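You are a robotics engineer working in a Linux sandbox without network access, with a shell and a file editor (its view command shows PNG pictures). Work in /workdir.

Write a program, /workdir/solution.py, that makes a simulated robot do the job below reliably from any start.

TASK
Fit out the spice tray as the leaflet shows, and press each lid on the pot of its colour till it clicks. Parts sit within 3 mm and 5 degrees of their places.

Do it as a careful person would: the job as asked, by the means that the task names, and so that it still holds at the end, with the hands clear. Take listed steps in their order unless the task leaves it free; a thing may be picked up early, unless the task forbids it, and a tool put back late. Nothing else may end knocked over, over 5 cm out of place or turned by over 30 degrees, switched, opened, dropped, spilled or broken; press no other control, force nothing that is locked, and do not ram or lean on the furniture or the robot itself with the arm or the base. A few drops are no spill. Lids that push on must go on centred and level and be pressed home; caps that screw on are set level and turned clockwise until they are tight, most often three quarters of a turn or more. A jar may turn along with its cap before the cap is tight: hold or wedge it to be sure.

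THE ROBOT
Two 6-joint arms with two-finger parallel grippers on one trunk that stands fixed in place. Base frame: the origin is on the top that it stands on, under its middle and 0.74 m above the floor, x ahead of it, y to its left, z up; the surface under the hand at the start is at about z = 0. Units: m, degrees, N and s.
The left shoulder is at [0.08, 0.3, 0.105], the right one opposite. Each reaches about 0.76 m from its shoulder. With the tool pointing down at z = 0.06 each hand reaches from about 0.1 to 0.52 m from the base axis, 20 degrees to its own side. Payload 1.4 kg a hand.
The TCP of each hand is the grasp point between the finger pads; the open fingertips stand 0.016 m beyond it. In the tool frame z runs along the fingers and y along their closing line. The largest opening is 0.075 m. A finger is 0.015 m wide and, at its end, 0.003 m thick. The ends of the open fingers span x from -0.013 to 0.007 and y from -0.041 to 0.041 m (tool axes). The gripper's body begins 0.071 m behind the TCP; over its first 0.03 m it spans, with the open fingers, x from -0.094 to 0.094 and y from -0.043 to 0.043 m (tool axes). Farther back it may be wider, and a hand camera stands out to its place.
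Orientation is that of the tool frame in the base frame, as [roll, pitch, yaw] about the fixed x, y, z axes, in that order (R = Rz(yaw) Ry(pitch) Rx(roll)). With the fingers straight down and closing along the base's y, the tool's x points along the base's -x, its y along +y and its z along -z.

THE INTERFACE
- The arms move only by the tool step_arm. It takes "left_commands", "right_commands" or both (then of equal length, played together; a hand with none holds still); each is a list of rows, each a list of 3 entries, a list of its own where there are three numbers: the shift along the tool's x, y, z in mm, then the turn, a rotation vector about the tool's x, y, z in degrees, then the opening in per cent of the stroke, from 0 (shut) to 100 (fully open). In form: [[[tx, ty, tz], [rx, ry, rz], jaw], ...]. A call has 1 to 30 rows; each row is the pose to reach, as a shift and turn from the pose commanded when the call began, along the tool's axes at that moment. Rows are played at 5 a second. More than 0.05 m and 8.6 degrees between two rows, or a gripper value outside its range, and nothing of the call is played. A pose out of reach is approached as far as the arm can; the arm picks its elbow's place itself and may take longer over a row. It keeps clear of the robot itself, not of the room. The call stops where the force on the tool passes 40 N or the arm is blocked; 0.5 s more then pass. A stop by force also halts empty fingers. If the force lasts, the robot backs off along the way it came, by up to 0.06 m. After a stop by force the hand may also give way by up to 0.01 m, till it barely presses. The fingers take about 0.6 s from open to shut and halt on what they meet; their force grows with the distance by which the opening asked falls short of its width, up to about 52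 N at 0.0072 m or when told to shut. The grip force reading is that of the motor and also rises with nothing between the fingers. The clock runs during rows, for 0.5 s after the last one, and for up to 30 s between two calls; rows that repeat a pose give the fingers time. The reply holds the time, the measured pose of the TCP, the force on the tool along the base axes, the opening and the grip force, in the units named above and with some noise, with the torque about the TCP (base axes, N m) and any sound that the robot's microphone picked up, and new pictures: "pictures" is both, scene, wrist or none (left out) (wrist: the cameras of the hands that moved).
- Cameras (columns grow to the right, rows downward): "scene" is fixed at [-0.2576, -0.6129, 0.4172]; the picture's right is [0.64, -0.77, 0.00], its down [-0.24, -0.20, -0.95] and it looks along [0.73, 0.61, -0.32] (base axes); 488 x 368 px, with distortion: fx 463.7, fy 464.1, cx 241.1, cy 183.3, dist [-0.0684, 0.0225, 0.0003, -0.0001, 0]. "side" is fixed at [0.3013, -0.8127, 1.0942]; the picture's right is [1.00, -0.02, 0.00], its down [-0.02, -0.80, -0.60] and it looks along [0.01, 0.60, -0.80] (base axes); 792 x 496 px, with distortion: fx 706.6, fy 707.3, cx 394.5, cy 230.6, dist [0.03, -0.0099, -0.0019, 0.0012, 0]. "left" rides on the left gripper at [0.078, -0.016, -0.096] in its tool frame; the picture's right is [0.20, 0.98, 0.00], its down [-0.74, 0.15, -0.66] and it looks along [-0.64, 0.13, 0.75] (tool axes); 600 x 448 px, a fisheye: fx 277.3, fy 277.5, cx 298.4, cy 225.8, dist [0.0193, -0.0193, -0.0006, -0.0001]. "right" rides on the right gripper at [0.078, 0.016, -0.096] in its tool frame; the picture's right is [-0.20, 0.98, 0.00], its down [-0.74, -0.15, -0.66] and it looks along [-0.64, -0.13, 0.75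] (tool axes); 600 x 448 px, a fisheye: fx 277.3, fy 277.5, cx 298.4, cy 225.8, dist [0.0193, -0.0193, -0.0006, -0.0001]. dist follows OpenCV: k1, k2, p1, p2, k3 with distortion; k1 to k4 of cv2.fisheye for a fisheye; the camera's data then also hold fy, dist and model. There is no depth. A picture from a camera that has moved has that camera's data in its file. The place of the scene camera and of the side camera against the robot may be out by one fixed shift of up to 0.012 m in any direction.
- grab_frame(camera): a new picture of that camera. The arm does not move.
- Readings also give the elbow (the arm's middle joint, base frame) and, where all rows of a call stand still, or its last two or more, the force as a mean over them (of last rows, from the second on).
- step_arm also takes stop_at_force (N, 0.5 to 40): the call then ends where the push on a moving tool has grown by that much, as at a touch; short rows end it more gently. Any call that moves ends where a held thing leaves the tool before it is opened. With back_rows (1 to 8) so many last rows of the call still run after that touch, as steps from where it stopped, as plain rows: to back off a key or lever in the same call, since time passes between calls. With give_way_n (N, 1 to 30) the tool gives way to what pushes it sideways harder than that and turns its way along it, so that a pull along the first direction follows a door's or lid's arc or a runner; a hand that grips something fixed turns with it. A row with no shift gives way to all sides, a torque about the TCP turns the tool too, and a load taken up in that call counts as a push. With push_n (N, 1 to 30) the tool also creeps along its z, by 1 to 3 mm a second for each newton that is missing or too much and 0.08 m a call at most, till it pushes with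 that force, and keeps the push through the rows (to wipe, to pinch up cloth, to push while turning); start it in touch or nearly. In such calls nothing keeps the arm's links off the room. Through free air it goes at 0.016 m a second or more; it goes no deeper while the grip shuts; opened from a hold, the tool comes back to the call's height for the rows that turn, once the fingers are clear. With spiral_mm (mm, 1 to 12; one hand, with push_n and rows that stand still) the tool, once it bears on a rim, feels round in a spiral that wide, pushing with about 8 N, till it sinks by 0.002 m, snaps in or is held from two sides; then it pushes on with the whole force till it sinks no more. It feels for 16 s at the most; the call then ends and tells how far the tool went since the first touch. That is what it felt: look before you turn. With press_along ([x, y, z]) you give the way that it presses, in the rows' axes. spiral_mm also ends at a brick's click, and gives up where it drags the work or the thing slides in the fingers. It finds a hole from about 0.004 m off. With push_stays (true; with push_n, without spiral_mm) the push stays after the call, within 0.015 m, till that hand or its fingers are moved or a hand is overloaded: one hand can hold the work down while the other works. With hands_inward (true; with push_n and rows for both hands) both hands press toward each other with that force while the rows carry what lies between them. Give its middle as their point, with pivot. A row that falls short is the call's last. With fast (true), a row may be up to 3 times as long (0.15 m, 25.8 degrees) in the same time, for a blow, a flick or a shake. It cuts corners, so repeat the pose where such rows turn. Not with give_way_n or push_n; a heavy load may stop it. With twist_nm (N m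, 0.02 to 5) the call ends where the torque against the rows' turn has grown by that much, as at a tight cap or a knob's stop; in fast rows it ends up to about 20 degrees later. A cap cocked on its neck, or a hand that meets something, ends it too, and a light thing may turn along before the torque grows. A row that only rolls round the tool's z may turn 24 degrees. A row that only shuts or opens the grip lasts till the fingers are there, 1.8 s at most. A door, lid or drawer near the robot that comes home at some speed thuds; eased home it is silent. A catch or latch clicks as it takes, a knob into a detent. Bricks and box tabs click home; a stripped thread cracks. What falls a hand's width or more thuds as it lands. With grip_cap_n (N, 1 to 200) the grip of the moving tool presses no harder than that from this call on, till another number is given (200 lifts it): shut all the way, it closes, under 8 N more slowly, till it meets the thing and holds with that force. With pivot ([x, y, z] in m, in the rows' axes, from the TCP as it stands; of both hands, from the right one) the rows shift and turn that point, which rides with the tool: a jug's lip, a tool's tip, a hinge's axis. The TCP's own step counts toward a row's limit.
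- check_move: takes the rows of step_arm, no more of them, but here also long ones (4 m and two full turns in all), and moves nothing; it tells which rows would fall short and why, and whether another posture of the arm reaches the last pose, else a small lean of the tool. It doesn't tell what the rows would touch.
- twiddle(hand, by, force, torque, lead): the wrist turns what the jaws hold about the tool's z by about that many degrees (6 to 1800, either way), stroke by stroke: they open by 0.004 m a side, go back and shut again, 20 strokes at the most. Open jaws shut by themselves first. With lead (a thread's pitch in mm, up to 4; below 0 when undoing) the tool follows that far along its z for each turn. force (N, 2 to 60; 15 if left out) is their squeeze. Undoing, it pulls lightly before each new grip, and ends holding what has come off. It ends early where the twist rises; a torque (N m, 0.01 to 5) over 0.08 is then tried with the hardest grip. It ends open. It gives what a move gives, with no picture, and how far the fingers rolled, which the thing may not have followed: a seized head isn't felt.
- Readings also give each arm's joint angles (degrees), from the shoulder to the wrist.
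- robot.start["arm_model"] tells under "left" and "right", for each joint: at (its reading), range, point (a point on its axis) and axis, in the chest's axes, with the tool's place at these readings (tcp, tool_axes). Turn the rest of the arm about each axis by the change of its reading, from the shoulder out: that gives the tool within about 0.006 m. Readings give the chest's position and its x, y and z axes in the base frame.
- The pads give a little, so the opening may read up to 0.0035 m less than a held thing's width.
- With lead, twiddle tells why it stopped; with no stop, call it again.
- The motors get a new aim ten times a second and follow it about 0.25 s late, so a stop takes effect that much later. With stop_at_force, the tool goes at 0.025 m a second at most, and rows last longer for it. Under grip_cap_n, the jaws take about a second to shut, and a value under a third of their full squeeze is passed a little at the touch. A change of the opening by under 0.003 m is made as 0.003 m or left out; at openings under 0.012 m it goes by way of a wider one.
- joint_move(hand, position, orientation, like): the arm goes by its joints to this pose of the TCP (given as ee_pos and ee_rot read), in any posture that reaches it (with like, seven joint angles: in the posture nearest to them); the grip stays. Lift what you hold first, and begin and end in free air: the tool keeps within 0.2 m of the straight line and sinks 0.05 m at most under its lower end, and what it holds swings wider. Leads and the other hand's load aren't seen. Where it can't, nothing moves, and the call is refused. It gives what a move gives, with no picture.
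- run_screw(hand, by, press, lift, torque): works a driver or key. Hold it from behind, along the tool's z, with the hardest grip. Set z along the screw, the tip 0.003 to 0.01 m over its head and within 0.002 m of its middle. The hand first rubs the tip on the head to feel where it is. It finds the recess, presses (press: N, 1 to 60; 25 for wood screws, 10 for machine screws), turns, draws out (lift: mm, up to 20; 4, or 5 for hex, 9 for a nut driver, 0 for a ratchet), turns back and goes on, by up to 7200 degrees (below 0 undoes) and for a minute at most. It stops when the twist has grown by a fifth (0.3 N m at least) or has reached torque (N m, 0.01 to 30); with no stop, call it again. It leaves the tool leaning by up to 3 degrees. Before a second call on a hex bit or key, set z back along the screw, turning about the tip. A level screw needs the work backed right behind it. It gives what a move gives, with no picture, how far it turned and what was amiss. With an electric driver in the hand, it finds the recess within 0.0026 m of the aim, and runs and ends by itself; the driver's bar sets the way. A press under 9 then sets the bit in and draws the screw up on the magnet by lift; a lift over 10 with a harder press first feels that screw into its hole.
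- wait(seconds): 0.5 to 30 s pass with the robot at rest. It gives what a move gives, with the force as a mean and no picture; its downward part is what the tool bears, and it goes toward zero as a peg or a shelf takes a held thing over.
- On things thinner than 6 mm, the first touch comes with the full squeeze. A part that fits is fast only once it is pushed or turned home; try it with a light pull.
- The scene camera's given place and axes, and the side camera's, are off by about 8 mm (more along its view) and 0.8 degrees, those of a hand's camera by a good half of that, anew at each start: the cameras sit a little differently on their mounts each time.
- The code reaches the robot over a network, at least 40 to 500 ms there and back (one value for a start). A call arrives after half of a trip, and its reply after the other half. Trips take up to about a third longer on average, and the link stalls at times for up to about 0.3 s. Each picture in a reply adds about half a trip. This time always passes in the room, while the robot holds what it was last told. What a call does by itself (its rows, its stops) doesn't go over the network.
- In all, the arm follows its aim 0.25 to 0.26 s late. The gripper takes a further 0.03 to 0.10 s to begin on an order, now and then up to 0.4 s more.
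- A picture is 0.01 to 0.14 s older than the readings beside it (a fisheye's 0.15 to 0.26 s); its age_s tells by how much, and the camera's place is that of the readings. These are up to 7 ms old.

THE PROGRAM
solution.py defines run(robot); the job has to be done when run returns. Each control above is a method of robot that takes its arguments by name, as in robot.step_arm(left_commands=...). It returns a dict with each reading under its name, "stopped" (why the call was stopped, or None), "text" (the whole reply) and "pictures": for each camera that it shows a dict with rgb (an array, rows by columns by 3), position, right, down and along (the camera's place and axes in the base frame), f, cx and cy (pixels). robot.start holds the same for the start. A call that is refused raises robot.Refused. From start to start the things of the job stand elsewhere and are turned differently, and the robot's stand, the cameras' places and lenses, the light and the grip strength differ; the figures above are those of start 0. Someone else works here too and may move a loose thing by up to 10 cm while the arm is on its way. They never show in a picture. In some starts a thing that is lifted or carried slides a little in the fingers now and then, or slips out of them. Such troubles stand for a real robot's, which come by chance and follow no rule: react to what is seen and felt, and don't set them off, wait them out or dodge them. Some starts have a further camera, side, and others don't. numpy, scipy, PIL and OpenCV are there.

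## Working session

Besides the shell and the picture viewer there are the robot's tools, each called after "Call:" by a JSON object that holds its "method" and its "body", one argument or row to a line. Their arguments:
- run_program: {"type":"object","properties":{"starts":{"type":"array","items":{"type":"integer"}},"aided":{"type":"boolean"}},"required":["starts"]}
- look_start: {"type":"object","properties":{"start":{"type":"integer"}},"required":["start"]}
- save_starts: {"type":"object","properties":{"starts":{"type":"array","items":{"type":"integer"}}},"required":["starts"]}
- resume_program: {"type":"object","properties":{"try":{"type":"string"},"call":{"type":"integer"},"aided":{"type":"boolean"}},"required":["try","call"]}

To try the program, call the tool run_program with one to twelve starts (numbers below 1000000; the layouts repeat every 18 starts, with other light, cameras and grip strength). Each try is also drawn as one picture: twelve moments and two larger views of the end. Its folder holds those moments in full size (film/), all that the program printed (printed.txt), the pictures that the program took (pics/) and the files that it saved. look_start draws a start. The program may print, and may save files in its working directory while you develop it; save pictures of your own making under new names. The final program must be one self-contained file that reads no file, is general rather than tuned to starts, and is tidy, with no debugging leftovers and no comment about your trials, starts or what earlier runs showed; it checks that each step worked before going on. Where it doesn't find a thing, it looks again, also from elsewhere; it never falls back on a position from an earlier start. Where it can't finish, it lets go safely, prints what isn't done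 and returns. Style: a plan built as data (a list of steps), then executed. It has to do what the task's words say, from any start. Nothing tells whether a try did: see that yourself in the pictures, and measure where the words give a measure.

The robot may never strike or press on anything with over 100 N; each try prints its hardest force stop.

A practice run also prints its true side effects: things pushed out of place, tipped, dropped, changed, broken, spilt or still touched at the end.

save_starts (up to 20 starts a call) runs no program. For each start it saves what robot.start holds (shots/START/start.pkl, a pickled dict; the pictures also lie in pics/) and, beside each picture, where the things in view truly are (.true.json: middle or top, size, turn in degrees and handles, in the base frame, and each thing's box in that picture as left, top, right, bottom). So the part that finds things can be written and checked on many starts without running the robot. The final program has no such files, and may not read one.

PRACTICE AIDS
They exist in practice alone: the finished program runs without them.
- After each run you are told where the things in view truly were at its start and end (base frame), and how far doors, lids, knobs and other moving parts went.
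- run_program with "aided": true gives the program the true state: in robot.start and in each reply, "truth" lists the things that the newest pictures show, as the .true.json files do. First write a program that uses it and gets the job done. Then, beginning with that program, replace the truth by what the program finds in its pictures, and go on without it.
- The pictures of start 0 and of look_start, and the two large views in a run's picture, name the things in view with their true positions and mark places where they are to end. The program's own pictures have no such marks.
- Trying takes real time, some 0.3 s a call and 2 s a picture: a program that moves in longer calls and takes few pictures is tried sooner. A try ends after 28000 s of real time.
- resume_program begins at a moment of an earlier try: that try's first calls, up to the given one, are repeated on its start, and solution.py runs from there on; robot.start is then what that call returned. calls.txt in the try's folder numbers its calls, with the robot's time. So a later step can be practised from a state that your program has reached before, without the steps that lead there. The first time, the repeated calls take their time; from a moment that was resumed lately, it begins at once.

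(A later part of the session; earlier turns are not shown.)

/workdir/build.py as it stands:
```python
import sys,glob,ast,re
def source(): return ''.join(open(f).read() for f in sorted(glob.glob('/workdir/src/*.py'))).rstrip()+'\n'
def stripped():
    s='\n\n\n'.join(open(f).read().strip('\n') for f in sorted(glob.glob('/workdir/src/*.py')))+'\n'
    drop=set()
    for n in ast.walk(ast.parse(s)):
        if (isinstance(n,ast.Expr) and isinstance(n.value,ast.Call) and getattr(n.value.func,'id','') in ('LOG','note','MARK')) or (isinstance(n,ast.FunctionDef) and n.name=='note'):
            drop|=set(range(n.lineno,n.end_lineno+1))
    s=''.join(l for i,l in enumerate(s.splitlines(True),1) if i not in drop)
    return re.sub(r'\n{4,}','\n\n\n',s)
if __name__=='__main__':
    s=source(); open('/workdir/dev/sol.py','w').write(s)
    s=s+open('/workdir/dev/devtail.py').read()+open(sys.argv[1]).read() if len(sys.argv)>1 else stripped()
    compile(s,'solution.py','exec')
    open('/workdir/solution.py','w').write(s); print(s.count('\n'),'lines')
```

```bash
cd /workdir && cat src/i_skills.py src/j_plan.py
```

```text
# ---------------------------------------------------------------- moving parts

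DIRECT_COST = 12        # the cost above which a part is first stood up on a free spot


def lift(arm):
    """Raise the hand straight up, or else back it off along its fingers; return the view."""
    pose = shift(HOVER * Z) @ arm.pose
    if arm.margin(pose) < 0:
        pose = arm.pose @ shift(-HOVER * Z)
    return arm.go(pose, look=True)


def approach(bench, grasp):
    """Bring the open hand to just short of a grasp; return the view from there."""
    return bench.travel(grasp.arm, grasp.pose @ grasp.hold @ shift(-HOVER * Z), grasp.opening)


def grip(bench, part, grasp, view):
    """Go on to shut the fingers on a part, steering by the camera."""
    arm, pose = grasp.arm, grasp.pose
    for height in (15 * MM, 0):
        if not bench.confirm(part, view):
            raise Setback(f"the {part.name} is not where it was")
        pose = nearest_spin(part, part.pose, pose)
        change = to_step(inverse(grasp.pose) @ pose)
        if norm(change[:3]) > 18 * MM or norm(change[3:]) > 12 * DEG:
            raise Setback(f"the {part.name} lies otherwise than it seemed")
        if height:
            view = arm.go(pose @ grasp.hold @ shift(-height * Z), look=True)
    arm.settle(pose @ grasp.hold, 1.5 * MM, PINCH)
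    if distance_between(arm.pose, pose @ grasp.hold) > 7 * MM:
        raise Setback(f"the hand does not get to the {part.name}")
    if by_edges(part, grasp.width):
        press(arm, pose @ grasp.hold, 3, 0.1)
    part.merit = 0
    shut(part, grasp, pose)


def shut(part, grasp, pose):
    """Shut the fingers on a part that is at a pose."""
    arm = grasp.arm
    arm.load, arm.grip, arm.span = part, between_pads(part, inverse(arm.pose) @ pose), grasp.width
    arm.squeeze(0)
    LOG("grasp miss", md(to_step(arm.grip @ grasp.hold)), "width", arm.width, arm.read("grip_force"))
    if not arm.holds():
        release(arm)
        raise Setback(f"the fingers missed the {part.name}")


def by_edges(part, width):
    return not part.round and width > 10 * MM


def take(bench, part, grasp):
    """Pick a part up; return the arm that holds it."""
    part.tried.append((grasp.pose @ grasp.hold, 8))
    grip(bench, part, grasp, approach(bench, grasp))
    if not bench.confirm_load(lift(grasp.arm)):
        raise Setback(f"the {part.name} is not in the hand")
    return grasp.arm


def release(arm):
    arm.squeeze(release_width(max(arm.span, arm.width)))
    arm.load.pose = arm.pose @ arm.grip
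    arm.load = None


def surroundings(bench, part):
    """The things that the hand has to come close to in the tray, and all the others."""
    close = [bench.tray] + [other for other in bench.parts if other.placed and not other.round]
    return close, bench.known(part, *close)


def goals_of(bench, step):
    poses = bench.tray.pose @ step.place @ spins(step.part, 36)
    return poses, np.zeros(len(poses))


def set_aside(bench, arm):
    """Put the held part down on a free spot, as nearly upright as the hold allows."""
    part, others = arm.load, bench.known(arm.load)
    goals = resting_goals(bench.arms, part, others)
    (cost,), (goal,) = best_puts(arm, part, inverse(arm.grip)[None], arm.span, goals, [], others)
    LOG("aside", cost, origin(goal) / MM, tilt_of(goal) / DEG)
    if cost == np.inf:
        raise Setback(f"there is no way to put the {part.name} down")
    view = bench.travel(arm, shift(HOVER * Z) @ goal @ inverse(arm.grip))
    if not bench.confirm_load(view) and not arm.holds():
        raise Setback(f"the {part.name} has slipped")
    arm.go(goal @ inverse(arm.grip), pace=0.3)
    arm.go(arm.loaded(arm.target, -1.5 * Z, part.centre), gain=0, pace=0.3)
    release(arm)
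    arm.go(arm.pose @ shift(-HOVER * Z), opening=STROKE)
    part.merit = 0 if part.round else SURE


def shove(bench, part):
    """Push a part that is hemmed in out into the open; tell whether there was a way to."""
    cost, pose, way, arm = min(((*best_shove(arm, part, bench.known(part)), arm) for arm in bench.arms),
                               key=lambda plan: plan[0])
    LOG("shove", arm.side, cost, origin(pose) / MM, way / MM)
    if cost < np.inf:
        bench.travel(arm, shift(HOVER * Z) @ pose, 0)
        arm.settle(pose, 2 * MM, FINGERTIP)
        part.pose, part.merit = shift(way / 2) @ part.pose, 0
        arm.go(shift(way) @ pose, pace=0.15)
        lift(arm)
    return cost < np.inf


def hand_over(bench, giver):
    """Pass a divider that is held by its edges to the other hand; return that arm."""
    part, taker = giver.load, bench.fellow(giver)
    grasp = best_handover(giver, taker)
    LOG("handover", grasp.cost, origin(grasp.pose) / MM)
    if grasp.cost == np.inf:
        raise Setback(f"the {part.name} cannot be handed over")
    if not bench.confirm_load(bench.travel(giver, grasp.pose @ inverse(giver.grip))):
        raise Setback(f"the {part.name} has slipped")
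    tool = part.pose @ grasp.hold
    route = route_to(taker, tool @ shift(-2 * HOVER * Z), grasp.opening, bench.known(part))
    try:
        taker.follow(route, grasp.opening)
        taker.settle(tool @ shift(-HOVER * Z), 1 * MM, PINCH)
        taker.settle(tool, 1.5 * MM, PINCH)
        shut(part, grasp, part.pose)
        release(giver)
        giver.go(giver.pose @ shift(-2 * HOVER * Z), pace=0.5)
    finally:
        view = taker.go(taker.pose @ shift(-HOVER * Z), look=True, pace=0.5)
    if not bench.confirm_load(view):
        raise Setback(f"the {part.name} is not in the hand")
    return taker


def fetch(bench, step):
    """Get a part into a hand that can bring it to its place; stand it elsewhere first if need be."""
    part = step.part
    for _ in range(4):
        if part.merit < SURE:
            bench.find(part)
        close, others = surroundings(bench, part)
        grasp = bench.choose_grasp(part, goals_of(bench, step), close, others, True, limit=DIRECT_COST)
        LOG("plan", part.name, grasp and (grasp.arm.side, round(grasp.cost, 1)))
        if grasp:
            return take(bench, part, grasp)
        task = part, resting_goals(bench.arms, part, close + others), [], close + others, False
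        detour = bench.choose_grasp(*task)
        if not detour and part.round and part.tried and shove(bench, part):
            continue
        detour = detour or bench.choose_grasp(*task, 8 * MM)
        LOG("detour", part.name, detour and (detour.arm.side, round(detour.cost, 1), detour.width, detour.opening))
        if not detour:
            break
        arm = take(bench, part, detour)
        if by_edges(part, arm.span):
            return arm
        set_aside(bench, arm)
    part.merit = 0
    raise Setback(f"the {part.name} cannot be grasped")


def bring(bench, step):
    """Hold a part over its place; return the arm and the place, turned as suits the hold."""
    arm = next((arm for arm in bench.arms if arm.load is step.part), None) or fetch(bench, step)
    if by_edges(step.part, arm.span):
        arm = hand_over(bench, arm)
    (cost,), (goal,) = best_puts(arm, step.part, inverse(arm.grip)[None], arm.span,
                                 goals_of(bench, step), *surroundings(bench, step.part))
    LOG("put", cost)
    if cost == np.inf:
        set_aside(bench, arm)
        raise Setback(f"the {step.part.name} is not held as it has to be")
    place = inverse(bench.tray.pose) @ goal
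    measure(bench, bench.travel(arm, shift((HOVER + 5 * MM) * Z) @ goal @ inverse(arm.grip)), place)
    return arm, place


def check_tray(bench, view):
    if not bench.confirm_tray(view):
        raise Setback("the tray is not where it was")


def measure(bench, view, place):
    """The pose of the held part against its place, from views that show both."""
    check_tray(bench, view)
    if not bench.confirm_load(view, *[bench.testimony()] if bench.witness else []):
        raise Setback(f"the {view.arm.load.name} has slipped")
    miss = inverse(bench.tray.pose @ place) @ view.arm.load.pose
    LOG("measure", md(to_step(miss)), "F", view.arm.read("contact_force"))
    return miss


def over(bench, arm, place, height):
    """The tool's pose that has the held part at a height over its place."""
    return bench.tray.pose @ place @ shift(height * Z) @ inverse(arm.grip)


def steer(bench, arm, place, height):
    """Move the held part to a height over its place; return the view from there."""
    view = arm.go(over(bench, arm, place, height), look=True, pace=0.3)
    measure(bench, view, place)
    return view


def align(bench, arm, place, height, tolerance):
    """Hold the part still at a height over its place, as the camera shows it."""
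    for _ in range(4):
        arm.settle(over(bench, arm, place, height), 0.7 * tolerance, origin(arm.grip))
        miss = origin(measure(bench, arm.look(), place)) - height * Z
        if norm(miss * [1, 1, 0.5]) < tolerance:
            break


def press(arm, pose, force, pace=0.2):
    """Push the held part straight down with a force; the pose is the tool's where it comes to bear."""
    arm.go(arm.loaded(pose, -force * Z, origin(pose @ shift(PINCH))), gain=0, pace=pace)
    LOG("press", force, arm.read("contact_force"), "snap" in arm.reply["text"], md(to_step(inverse(pose) @ arm.pose)))


def leave(bench, arm, place):
    """Let the held part go at its place, and return the view from above it."""
    part = arm.load
    arm.ease()
    release(arm)
    view = lift(arm)
    part.pose = bench.tray.pose @ place
    return view


def miss_of(bench, part, view, place):
    """How far a part that stands in the tray is from its place, in the tray's axes."""
    check_tray(bench, view)
    part.pose = bench.tray.pose @ beside(bench, part, place)
    if not bench.confirm_placed(part, view):
        raise Setback(f"the {part.name} is not seen in its place")
    miss = origin(beside(bench, part, place) - place)
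    LOG("MISS", part.name, miss / MM, view.arm.read("contact_force"))
    return miss


def beside(bench, part, place):
    """A place in the tray, shifted level to where a part is."""
    return shift(origin(inverse(bench.tray.pose) @ part.pose - place) * [1, 1, 0]) @ place


# ---------------------------------------------------------------- dividers

CREEP = 0.03
RIM = TRAY_TOP - TRAY_FLOOR
FLUSH = 2.2 * MM        # how far an end of a divider may stand proud


def ends_of(divider):
    """The lower corners of a divider: the one near the hand's camera, and the far one."""
    return divider.corners[:, 0].max() * np.array([-X, X])


def thread(bench, arm, place):
    """Slide the held divider's far end into its groove, then swing the near end into its own."""
    ends = ends_of(arm.load)
    sink = 0            # how much lower to aim (mm), as friction in the joints holds the hand up

    def slanted(ahead, far, near, sway=0.0, swing=0.0):
        """The tool's pose with the lower corners so far over the rim (all in mm)."""
        corner = shift(ends[1] + RIM * Z + np.array([ahead, sway, far - min(sink, 12)]) * MM)
        angles = np.arcsin(np.array([-swing, near - far]) * MM / norm(2 * ends[1]))
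        return (bench.tray.pose @ place @ corner @ turn(Z, angles[0]) @ turn(Y, angles[1])
                @ shift(ends[0]) @ inverse(arm.grip))

    def move(*poses, gain=0.0, pace=2 * CREEP):
        """Move, and return how far the near and the far corner are from their grooves' mouths (mm)."""
        miss = measure(bench, arm.go(*poses, look=True, gain=gain, pace=pace), place)
        near, far = (carry(miss, ends) - ends - RIM * Z) / MM
        far[0] -= far[2] * miss[0, 2]
        LOG("CORNERS near", near, "far", far)
        return near, far

    near, far = move(slanted(-10, 8, 28), gain=1, pace=0.3)
    sway, swing = 7, 0
    for _ in range(18):
        if far[2] > -2 or far[0] > 2.5:         # the far end is not down inside the tray
            swing = sink = 0
            arm.go(shift(8 * MM * Z) @ arm.target, slanted(-10, 8, 28), gain=0, pace=0.3)
            near, far = move(slanted(-10, -7, 15), gain=1, pace=0.3)
        elif far[0] < -5.5:                     # it has not reached the wall
            near, far = move(slanted(2, -7, 15), gain=0.7)
        elif far[0] < -2:                       # it bears on the wall beside the groove
            sway = min(sway + 3, 22)
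            near, far = move(slanted(2, -7, 15, -np.sign(far[1]) * sway), slanted(2, -7, 15), pace=CREEP)
        elif near[2] > 7:                       # it is in, and the near end is still high
            near, far = move(slanted(5, -8, 3), pace=0.3)
            sink += 4 * (near[2] > 7)
        elif near[2] > -2.5:                    # the near end hovers over the rim or bears on it
            swing = np.clip(swing - near[1] - 3 * np.sign(near[1]) * (near[2] < 1), -10, 10)
            near, far = move(slanted(5, -13, -5, 0, swing))
            sink += 3 * (near[2] > 1.5)
        else:
            arm.go(slanted(0, -12, -12), gain=0, pace=0.1)
            return
    raise Setback(f"the {arm.load.name} does not find its grooves")


def slot(bench, step):
    """Set a divider into its grooves and slide it down."""
    if step.part.placed:
        return
    arm, place = bring(bench, step)
    bench.post_witness(arm, bench.tray.pose @ place)
    thread(bench, arm, place)
    step.part.placed = True
    for force in (2, 3, 5):
        press(arm, over(bench, arm, place, 0), force, 0.1)
        if carry(measure(bench, arm.look(), place), ends_of(step.part))[:, 2].max() < FLUSH:
            break
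        arm.go(*scattered(arm.target, 8 * MM)[::-1], gain=0, pace=0.2)
    leave(bench, arm, place)


def poke(bench, part, spot):
    """Press with shut fingers on a part's upper edge, at a pose given in the tray's frame."""
    tools = (spot @ spins(part, 2)[:, None] @ turn(Y, np.arange(-30, 31, 10) * DEG)
             @ FINGERS_DOWN @ shift(-FINGERTIP)).reshape(1, -1, 4, 4)
    plans = [(arm, *best_poses(arm, bench.tray.pose @ shift(4 * MM * Z) @ tools, HOVER * Z, 0,
                               *surroundings(bench, part))) for arm in bench.arms]
    arm, _, (choice,) = min(plans, key=score_of)
    tool = tools[0, choice]
    check_tray(bench, bench.travel(arm, bench.tray.pose @ shift(HOVER * Z) @ tool, 0))
    arm.settle(bench.tray.pose @ shift(5 * MM * Z) @ tool, 1 * MM, FINGERTIP)
    press(arm, bench.tray.pose @ tool, 8, 0.1)
    arm.ease()
    lift(arm)
    return arm


def tamp(bench, step):
    """See from the side that a divider is fully down, and press on its higher end till it is."""
    part, worker = step.part, bench.arms[0]
    for _ in range(8):
        home = bench.tray.pose @ step.place
        if not bench.witness:
            bench.park(worker)
            bench.post_witness(worker, home)
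        pose, support = refit([bench.testimony()], part, home @ shift(np.outer((0, 5, 12, 20), MM * Z)),
                              (0.3, 0.1, 4, 0.1, 3, 0.1), bench.known(part), home)
        heights = carry(inverse(home) @ pose, ends_of(part))[:, 2]
        LOG("HEIGHTS", heights / MM, support)
        if support < 0.3:
            raise Setback(f"the {part.name} is not seen in its grooves")
        if heights.max() < FLUSH:
            part.pose = home
            return
        share = np.clip((heights[1] - heights[0]) / (4 * MM), -0.6, 0.6)
        spot = pose @ shift(share * ends_of(part)[1] + RIM * Z)
        worker = poke(bench, part, inverse(bench.tray.pose) @ spot)
    raise Setback(f"the {part.name} does not go fully down")


# ---------------------------------------------------------------- pots and lids

PLAY = 5.8 * MM         # how far from the middle of its cell a pot can stand
# Where to try a lid, from its seeming seat.  The camera judges worst along its line of sight, x.
NUDGES = np.array([0 * X, 3 * X, 5 * X, -3 * X, 2.5 * Y, -2.5 * Y]) * MM


def inspect(bench, step):
    """Look from several sides whether a pot that was let go stands in its cell."""
    pot = step.part
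    pot.pose = bench.tray.pose @ beside(bench, pot, step.place)
    views = bench.look_at(bench.nearest_arm(pot.centre), pot.centre, 0.18)
    if not any(bench.confirm_tray(view) and bench.confirm_placed(pot, view) for view in views):
        pot.placed = False
        raise Setback(f"the {pot.name} does not stand in its cell")


def stand(bench, step):
    """Lower a pot into the middle of its cell."""
    pot = step.part
    if pot.placed:
        return inspect(bench, step)
    arm, place = bring(bench, step)
    align(bench, arm, place, RIM + 4 * MM, 1.5 * MM)
    arm.settle(over(bench, arm, place, 3 * MM), 1 * MM, origin(arm.grip), gain=0)
    if distance_between(arm.pose, over(bench, arm, place, 3 * MM)) > 10 * MM:
        raise Setback(f"the {pot.name} is caught on the rim of its cell")
    pot.placed = True
    arm.go(shift(-4 * MM * Z) @ arm.target, gain=0, pace=0.2)
    miss_of(bench, pot, leave(bench, arm, place), place)


def recentre(bench, arm, place, home):
    """Shift a pot, held by its lid, till it stands in the middle of its cell's floor."""
    lid = arm.load
    for _ in range(5):
        press(arm, home, 2)
        view = arm.look()
        if not 1.1 * MM < norm(miss_of(bench, lid, view, place)) < PLAY:
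            break
        arm.grip = inverse(view.tool) @ lid.pose
        arm.ease()
        arm.settle(over(bench, arm, place, 2 * MM), 0.8 * MM, origin(arm.grip), gain=0)
        home = shift(-2 * MM * Z) @ arm.target


def clicks(bench, arm, pot, home):
    """Press the held lid home; it is fast if it is heard to click or the pot comes up with it."""
    for force in (21, 26):
        press(arm, home, force)
        if "snap" in arm.reply["text"]:
            return True
    view = arm.go(home, shift(12 * MM * Z) @ home, look=True, gain=0, pace=0.3)
    measure(bench, view, np.eye(4))
    hanging, standing = (
        refit([view], pot, [pose], (1, 1, 1, 1, 1, 1), bench.known(pot))[1]
        for pose in (arm.load.pose @ shift((PLUG_DEPTH - POT_HEIGHT) * Z), pot.pose))
    arm.go(home, gain=0, pace=0.2)
    return hanging > standing


def cap(bench, step):
    """Set a lid on its pot and press it till it clicks; as long as it lands on the rim, try beside."""
    lid, pot = step.part, step.base
    if lid.placed:
        return
    arm, place = bring(bench, step)
    bench.confirm_placed(pot, steer(bench, arm, place, 28 * MM))    # in some holds the lid hides it
    seat = beside(bench, pot, place)
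    steer(bench, arm, seat, 16 * MM)
    for nudge in NUDGES:
        align(bench, arm, seat @ shift(nudge), PLUG_DEPTH + 3 * MM, 1.2 * MM)
        home = shift(-(PLUG_DEPTH + 3 * MM) * Z) @ arm.target
        press(arm, home, 2, 0.1)
        if -5 * MM < measure(bench, arm.look(), seat)[2, 3] < 3.2 * MM and clicks(bench, arm, pot, home):
            break
        arm.go(shift(12 * MM * Z) @ home, gain=0, pace=0.3)
    else:
        raise Setback(f"the {lid.name} does not go on its pot")
    lid.placed, pot.pose = True, bench.tray.pose @ shift((PLUG_DEPTH - POT_HEIGHT) * Z) @ place
    recentre(bench, arm, place, home)
    leave(bench, arm, place)


def trim(bench, step):
    """See that a capped pot stands in the middle of its cell, and shift it there if it does not."""
    lid = step.part
    grasp = bench.choose_grasp(lid, goals_of(bench, step), *surroundings(bench, lid), True)
    if not grasp:
        raise Setback(f"the {lid.name} cannot be reached")
    arm, view = grasp.arm, approach(bench, grasp)
    place = nearest_spin(lid, step.place, inverse(bench.tray.pose) @ grasp.pose)
    for tolerance in (1.4 * MM, 1.8 * MM, 2.2 * MM):
        if norm(miss_of(bench, lid, view, place)) < tolerance:
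            return
        grip(bench, lid, grasp, view)
        recentre(bench, arm, place, arm.target)
        view = leave(bench, arm, place)
    raise Setback(f"the {step.base.name} is not in the middle of its cell")


# ---------------------------------------------------------------- setbacks

def recover(bench, afresh):
    """Get the hands up and clear, note a part that has left them as lost, and see to the tray.

    Afresh, a held part is put down, so that it is taken with a new hold.
    """
    bench.witness = None
    for arm in bench.arms:
        arm.ease()
        if arm.load:
            arm.squeeze(0)
            arm.load.dropped = arm.width < 1.5 * MM
            if arm.load.dropped or arm.load.placed:
                release(arm)
        view = lift(arm) if origin(arm.pose)[2] < 0.1 else arm.look()
        if arm.load and (not bench.confirm_load(view) or afresh):
            set_aside(bench, arm)
    if bench.tray.pose is not None and bench.tray.merit < TRAY_SEEN:
        bench.find_tray()


def withdraw(bench):
    """Put down what the hands still hold, and park them."""
    for arm in bench.arms:
        if arm.load:
            set_aside(bench, arm)
        bench.park(arm)


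# ---------------------------------------------------------------- the job

TRIES = 12


@dataclass
class Step:
    skill: callable
    part: Thing
    place: np.ndarray       # the part's pose in the tray's frame
    base: Thing = None      # the pot that a lid goes on


def make_plan():
    """The steps of the leaflet, in its order."""
    dividers = [Step(slot, make_divider("long divider"), shift(TRAY_FLOOR * Z))]
    dividers += [Step(slot, make_divider("short divider"),
                      shift([x * CELL_PITCH, 0, TRAY_FLOOR]) @ turn(Z, 90 * DEG)) for x in (0.5, -0.5)]
    pots = [Step(stand, make_pot(colour), shift([x * CELL_PITCH, y * CELL_PITCH, TRAY_FLOOR]))
            for colour, y, x in zip(COLOURS, *grid((0.5, -0.5), (1, 0, -1)))]
    lids = [Step(cap, make_lid(pot.part.colour), pot.place @ shift((POT_HEIGHT - PLUG_DEPTH) * Z), pot.part)
            for pot in pots]
    dividers = [step for divider in dividers for step in (divider, replace(divider, skill=tamp))]
    return dividers + pots + lids + [replace(lid, skill=trim) for lid in lids]


def persist(bench, action, *arguments):
    """Do an action; after a setback, recover and do it again.  Tell whether it got done."""
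    for attempt in range(TRIES):
        try:
            if attempt:
                recover(bench, afresh=attempt % 3 == 0)
            action(bench, *arguments)
            return True
        except (Setback, bench.robot.Refused) as setback:
            print(f"setback: {setback}")
            LOG("SETBACK", setback)
    return False


def run(robot):
    plan = make_plan()
    bench = Bench(robot, list(dict.fromkeys(step.part for step in plan)))
    if persist(bench, Bench.survey):
        MARK(bench, plan)
        while plan and persist(bench, plan[0].skill, plan[0]):
            plan.pop(0)
            MARK(bench, plan)
    undone = ", ".join(f"{step.skill.__name__} the {step.part.name}" for step in plan)
    print(f"not done: {undone}" if plan else "all steps are done")
    persist(bench, withdraw)
```

```bash
cd /workdir && python build.py dev/x_full.py && ls shots | head -40 && cd dev && timeout 560 python t_plan.py 0,1,2,3,4,5,6,7,8 2>&1 | cut -c1-900
```

```text
2333 lines
0
1
10
11
12
13
14
15
16
17
2
3
4
5
6
7
8
9
0 3s ld:l-15/1 sd:l-10/1 sd:l-20/2 gp:r-0/0 yp:r-10/0 rp:r-10/0 bp:r-0/0 op:r-0/1 bp:r-0/1 gl:r-20/4 yl:r-10/2 rl:l-10/2 bl:l-20/3 ol:l-10/2 bl:l-10/2
1 2s ld:l-15/2 sd:l-15/2 sd:l10/3 gp:l-20/2 yp:r-20/1 rp:r10/2 bp:r-20/1 op:r-10/2 bp:r-10/1 gl:l20/5 yl:l-20/3 rl:r20/4 bl:l-30/5 ol:l-20/3 bl:l-10/2
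2 3s ld:l-10/1 sd:l-10/1 sd:l-15/2 gp:r-10/0 [yellow pot t90 r w44 phi-70 ->(0.16,-0.00) 12 c17] yp:r-10/0 rp:r-10/0 bp:r-0/1 op:r-0/1 bp:r-0/1 gl:l-20/3 yl:r-10/2 rl:l-10/2 bl:l10/3 ol:l30/6 bl:l-0/2
3 3s ld:l-10/1 sd:l-5/1 sd:l-10/2 gp:l-20/1 yp:r-50/6 rp:r-20/1 bp:l-30/3 op:l10/1 bp:r-20/2 gl:l-10/2 yl:l-10/2 rl:l-0/1 bl:l10/3 ol:l-10/2 bl:l-10/2
4 2s ld:l-10/1 sd:l-10/1 sd:l-20/2 gp:r-0/0 yp:r-40/4 rp:r-10/0 bp:l40/8 op:r-10/1 bp:r-0/1 gl:l-20/3 yl:r-10/2 rl:l-10/2 bl:l10/3 ol:l30/6 bl:l-0/2
5 4s ld:l-0/1 sd:l-5/1 sd:l-5/1 gp:r-10/0 yp:r-10/0 rp:r-20/1 bp:r-0/1 op:r-10/1 [blue pot t90 d22 r w44 phi70 ->(0.21,-0.11) 24 c10] bp:l-10/1 gl:l-10/2 yl:l-0/2 rl:l-20/4 bl:l-0/2 ol:l-0/1 bl:l-0/1
6 3s ld:l-10/1 sd:l-10/1 sd:l-15/1 gp:r-10/0 yp:r-40/4 rp:r-0/1 bp:r-0/0 op:r-10/1 bp:r50/9 gl:r10/3 yl:r-10/2 rl:l-0/2 bl:l-20/3 ol:l40/7 bl:l-10/2
7 3s ld:l-0/1 sd:l-5/1 sd:l-5/1 gp:l-10/1 yp:r-10/0 rp:l-0/1 bp:r-10/1 op:r-10/1 bp:r-20/2 gl:l-10/2 yl:l-10/2 rl:l-20/4 bl:l-0/2 ol:l40/8 bl:l-40/7
8 3s ld:l-10/1 sd:l-10/1 sd:l-15/2 gp:l40/6 yp:r-10/1 rp:r-0/0 bp:r-10/1 op:r-10/1 bp:r-10/1 gl:l10/3 yl:l10/4 rl:l-0/2 bl:l20/5 ol:l-10/2 bl:l-10/2
```

```bash
cd /workdir && cat dev/off.py | head -120; ls runs | tail -20
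```

```text
"""offline helpers"""
import sys,os; sys.path[:0]=['/workdir','/workdir/dev']; os.chdir('/workdir')
import build; _t='/tmp/sol%d.py'%os.getpid(); open(_t,'w').write(build.source()); os.replace(_t,'/tmp/sol.py'); sys.path.insert(0,'/tmp')
from sol import *
import sol
from tools import *
np.set_printoptions(precision=2,suppress=True,linewidth=180)
class Fake:
    def __init__(s,start): s.start=start
def setup(run,cal=True):
    L=plog(run); rb=Fake(L[0][2]); arms={h:Arm(rb,h) for h in ('left','right')}
    for h,a in arms.items():
        if cal and not calibrate_camera(a,rb.start['pictures'][h]): print('finger fit failed',run,h)
    return L,arms
def view_at(L,arms,i,h=None):
    r=L[i][2]; h=h or [k for k in r['pictures'] if k in arms][0]; arms[h].reply=r; return View(arms[h],r['pictures'][h])
def all_views(L,arms): return [view_at(L,arms,i,h) for i in range(1,len(L)) for h in arms if h in (L[i][2].get('pictures') or {})]
def make(t):
    n=t['name'].split()
    if n[-1]=='tray': th=make_tray()
    elif n[-1]=='divider': th=make_divider(t['name'])
    elif n[-1]=='pot': th=make_pot(n[0])
    elif n[-1]=='lid': th=make_lid(n[0])
    else: return None
    th.pose=shift(t['centre'])@turn(Z,t['yaw']*DEG)@shift(-th.middle); th.t=t; return th
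def overlay(v,items,scale=2,box=None,g=.75):
    a=(255*(np.clip(v.image,0,255)/255)**g).astype(np.uint8); x0,y0,x1,y1=box or (0,0,600,448)
    x0=max(0,x0);y0=max(0,y0)
    a=cv2.resize(a[y0:y1,x0:x1],None,fx=scale,fy=scale,interpolation=cv2.INTER_CUBIC)
    for th,pose in items:
        p,_,_=visible_edges(v,th,pose,[])
        for u in v.project(carry(inverse(v.pose)@pose,p)):
            c=(int(round((u[0]-x0+.5)*scale-.5)),int(round((u[1]-y0+.5)*scale-.5))); cv2.circle(a,c,1 if scale>2 else 0,(0,255,255),-1)
    return a
def around(v,th,pose,r=60):
    u=v.project(origin(inverse(v.pose)@pose@shift(th.middle))); u=np.clip(u,[r,r],[600-r,448-r]).astype(int); return (u[0]-r,u[1]-r,u[0]+r,u[1]+r)
def mmdeg(s): return np.r_[s[:3]/MM,s[3:]/DEG]
RUNS=['007_start%d'%s for s in (20,21,22,23,24,26,30,31,32,33,34,35)]
_g=sol.__dict__; exec(open('/workdir/dev/devtail.py').read(),_g)
restore=_g['restore']; md=_g['md']; overlay2=_g['overlay']
def fits(run):
    f=open(glob.glob(f'/workdir/runs/{run}*/fits.pk')[0],'rb'); L=[]
    while True:
        try: L.append(pickle.load(f))
        except Exception: return L
def thing_named(n):
    w=n.split(); return make_tray() if n=='tray' else make_divider(n) if w[-1]=='divider' else make_pot(w[0]) if w[-1]=='pot' else make_lid(w[0])
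def show_fits(run,calls,scale=2,box=None,cols=2,base=0,out='pics/m.png'):
    """overlay of the logged fits at these calls"""
    L=plog(run); F=fits(run); ims=[]
    ck=sorted(glob.glob(f'/workdir/runs/{run}*/ck_*'))
    bench=_g['_U'](open(ck[0],'rb')).load()[1][0]
    for n in calls:
        fs=[f for f in F if f[0]==n]; r=L[n-base][2]; side=[k for k in r['pictures'] if k in('left','right')][0]
        arm=[a for a in bench.arms if a.side==side][0]; arm.reply=r; arm.load=None; v=View(arm,r['pictures'][side]); items=[]
        for f in fs:
            th=thing_named(f[2]); th.pose=v.pose@inverse(f[4])@f[7]
            if f[1]=='load': arm.load=th
            items.append(th)
        im=overlay2(v,[(t,t.pose,[o for o in items if o is not t]) for t in items],scale,box)
        cv2.putText(im,str(n),(5,18),0,.6,(255,255,0),2); ims.append(im)
    mosaic(ims,cols,out)
def logged(run,base,sel=None):
    """(view, thing at logged pose in view's world, what, n) of logged fits"""
    L=plog(run); ck=sorted(glob.glob(f'/workdir/runs/{run}*/ck_*')); bench=_g['_U'](open(ck[0],'rb')).load()[1][0]; last=None
    for f in fits(run):
        if sel and not sel(f): continue
        if last!=f[0]:
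            i=f[0]-base; r=L[i][2]; arm=[a for a in bench.arms if a.side==f[3]][0]; arm.reply=r if 'clock' in r and f[3]+'_ee_pos' in r else L[i-1][2]; v=View(arm,r['pictures'][f[3]]); last=f[0]
        th=thing_named(f[2]); th.pose=v.pose@inverse(f[4])@f[7]; arm.load=th if f[1]=='load' else None
        yield v,th,f[1],f[0]
_g['LOG']=lambda *a: None
def survey_views(run):
    bench,_=restore(run,'s0'); f=open(glob.glob(f'/workdir/runs/{run}*/log.pk')[0],'rb'); n0=int(glob.glob(f'/workdir/runs/{run}*/ck_s0_*')[0].split('_')[-1][:-3]); V=[]
    for i in range(n0+1):
        n,kw,r=pickle.load(f)
        for a in bench.arms:
            if i and a.side in (r.get('pictures') or {}): a.reply=r; V.append(View(a,r['pictures'][a.side]))
    return bench,V
041_start203
041_start204
041_start205
041_start206
042_start103
042_start104
042_start105
042_start106
042_start107
042_start108
042_start109
042_start110
043_start111
043_start112
043_start113
043_start114
043_start115
043_start116
043_start117
043_start118
```

```bash
cd /workdir/dev && timeout 560 python t_plan.py 9,10,11,12,13,14,15,16,17 2>&1 | cut -c1-900; cd ..; for r in runs/042_* runs/043_*; do echo $r $(grep -c . $r/calls.txt) $(tail -1 $r/calls.txt | cut -c1-40); grep setback $r/printed.txt | sort | uniq -c; done
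```

```text
9 3s ld:l-5/1 sd:l-5/1 sd:l-10/2 gp:l-10/0 yp:r-20/1 rp:r-10/1 bp:r-20/1 op:l-10/1 bp:r-10/1 gl:l-10/2 yl:l-20/3 rl:l-10/2 bl:l30/9 ol:l-10/2 bl:l-10/2
10 4s ld:l-5/1 sd:l-10/1 sd:l-15/1 gp:r-10/0 yp:r-10/1 rp:r-0/0 bp:r-0/0 op:r-10/1 bp:r-10/1 gl:l-10/2 yl:l-0/2 rl:l-0/2 bl:l10/3 [orange lid t54 l w44 phi60 ->(0.27,0.12) 30 c16] ol:l-10/2 bl:l-10/2
11 2s ld:l-15/1 sd:l-15/1 sd:l-20/3 gp:r-0/0 yp:r-10/0 rp:r-10/0 bp:r-0/0 op:r-10/1 bp:r-10/1 gl:l-30/5 yl:l-20/3 rl:l-10/2 bl:l-20/3 ol:l-10/2 bl:l30/6
12 3s ld:l-5/1 sd:l-10/1 sd:l-10/1 gp:r-10/0 yp:r-0/0 rp:r-0/0 bp:r-0/0 op:r-0/2 bp:r-10/1 gl:l-10/2 yl:l20/4 rl:l-0/1 bl:l-10/3 ol:l20/5 bl:l30/6
13 3s ld:l-5/1 sd:l-5/1 sd:l-10/1 [green pot t90 r w44 phi-80 ->(0.16,-0.01) 24 c9] gp:r-0/0 [yellow pot t90 r w44 phi-60 ->(0.16,-0.00) 12 c16] yp:r-10/0 rp:r30/5 bp:r-0/0 op:r-0/1 [blue pot t90 r w44 phi-100 ->(0.16,-0.02) 90 c27] bp:l40/8 gl:r10/4 yl:l-10/2 rl:l-0/2 bl:l-10/2 ol:l-40/7 bl:l-0/1
14 4s ld:l-20/2 sd:l-20/2 sd:l-30/4 gp:r-0/0 [yellow pot t90 r w44 phi-70 ->(0.16,-0.00) 12 c17] yp:r-0/0 rp:r-10/0 [black pot t90 r w44 phi-70 ->(0.16,-0.00) 12 c6] bp:r-0/0 op:r-0/1 bp:r-0/1 gl:r-20/4 yl:r-10/2 rl:r-10/2 bl:r-20/3 [orange lid t52 d18 l w14 phi20 ->(0.16,0.00) 0 c15] ol:r-0/1 bl:l-10/2
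15 3s ld:l-10/1 sd:l-10/1 sd:l-20/2 [green pot t90 r w44 phi100 ->(0.22,-0.04) 90 c31] [green pot t90 d16 r w44 phi50 ->(0.20,-0.06) 12 c5] gp:r-0/0 yp:r-10/0 rp:r-10/0 bp:r-0/0 op:r-0/1 bp:r-10/1 gl:l-20/3 yl:l-20/3 rl:l-10/2 bl:l20/4 ol:l-10/2 bl:l-0/2
16 3s ld:l15/4 sd:l-25/2 sd:l-30/4 gp:r-10/0 yp:r-10/1 rp:r-0/0 bp:r-0/0 op:r-10/1 bp:r-10/1 gl:r-10/2 yl:r-10/2 rl:l-20/3 bl:r-20/3 ol:l-30/5 bl:l-30/5
17 2s ld:l-0/1 sd:l-5/1 sd:l-10/1 gp:r-10/0 yellow pot STUCK rp:r-30/3 bp:r-0/1 op:l40/10 bp:r-20/2 gl:l-10/2 yl:l10/4 rl:l-0/2 bl:l-10/2 ol:l-0/2 bl:l-40/7
runs/042_start103 566 566 1084.1 s step_arm
      1 setback: the yellow pot is not where it was
runs/042_start104 656 656 1286.7 s step_arm
      1 setback: the right arm was stopped: stopped in row 11 (right hand): the held thing left the tool; the commanded pose is now the measured one
runs/042_start105 601 601 1081.3 s step_arm
      1 setback: the black lid does not go on its pot
runs/042_start106 683 683 1117.7 s step_arm
      3 setback: the long divider does not find its grooves
runs/042_start107 612 612 1427.6 s step_arm
      1 setback: the long divider is not in sight
runs/042_start108 489 489 961.7 s step_arm
runs/042_start109 680 680 1318.8 s step_arm
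      3 setback: the short divider does not find its grooves
runs/042_start110 599 599 1370.3 s step_arm
      1 setback: the black lid does not go on its pot
runs/043_start111 469 469 828.3 s step_arm
runs/043_start112 523 523 1141.9 s step_arm
      1 setback: the green lid is not held as it has to be
      1 setback: the hand does not get to the black pot
runs/043_start113 743 743 1217.1 s step_arm
      2 setback: the green lid does not go on its pot
runs/043_start114 443 443 806.8 s step_arm
runs/043_start115 614 614 1066.4 s step_arm
      1 setback: the orange lid cannot be grasped
      5 setback: the orange lid lies otherwise than it seemed
      1 setback: the rows must be a list of 1 to 30 entries
runs/043_start116 555 555 935.6 s step_arm
      1 setback: the green lid is not held as it has to be
      2 setback: the hand does not get to the black lid
      2 setback: the rows must be a list of 1 to 30 entries
runs/043_start117 493 493 980.5 s step_arm
      1 setback: the hand does not get to the black lid
      1 setback: the left arm was stopped: stopped in row 3 (left hand): the held thing left the tool; the commanded pose is now the measured one
runs/043_start118 548 548 1014.8 s step_arm
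      1 setback: the blue pot is not where it was
      1 setback: the green pot is not where it was
      1 setback: the tray is not clearly seen
```

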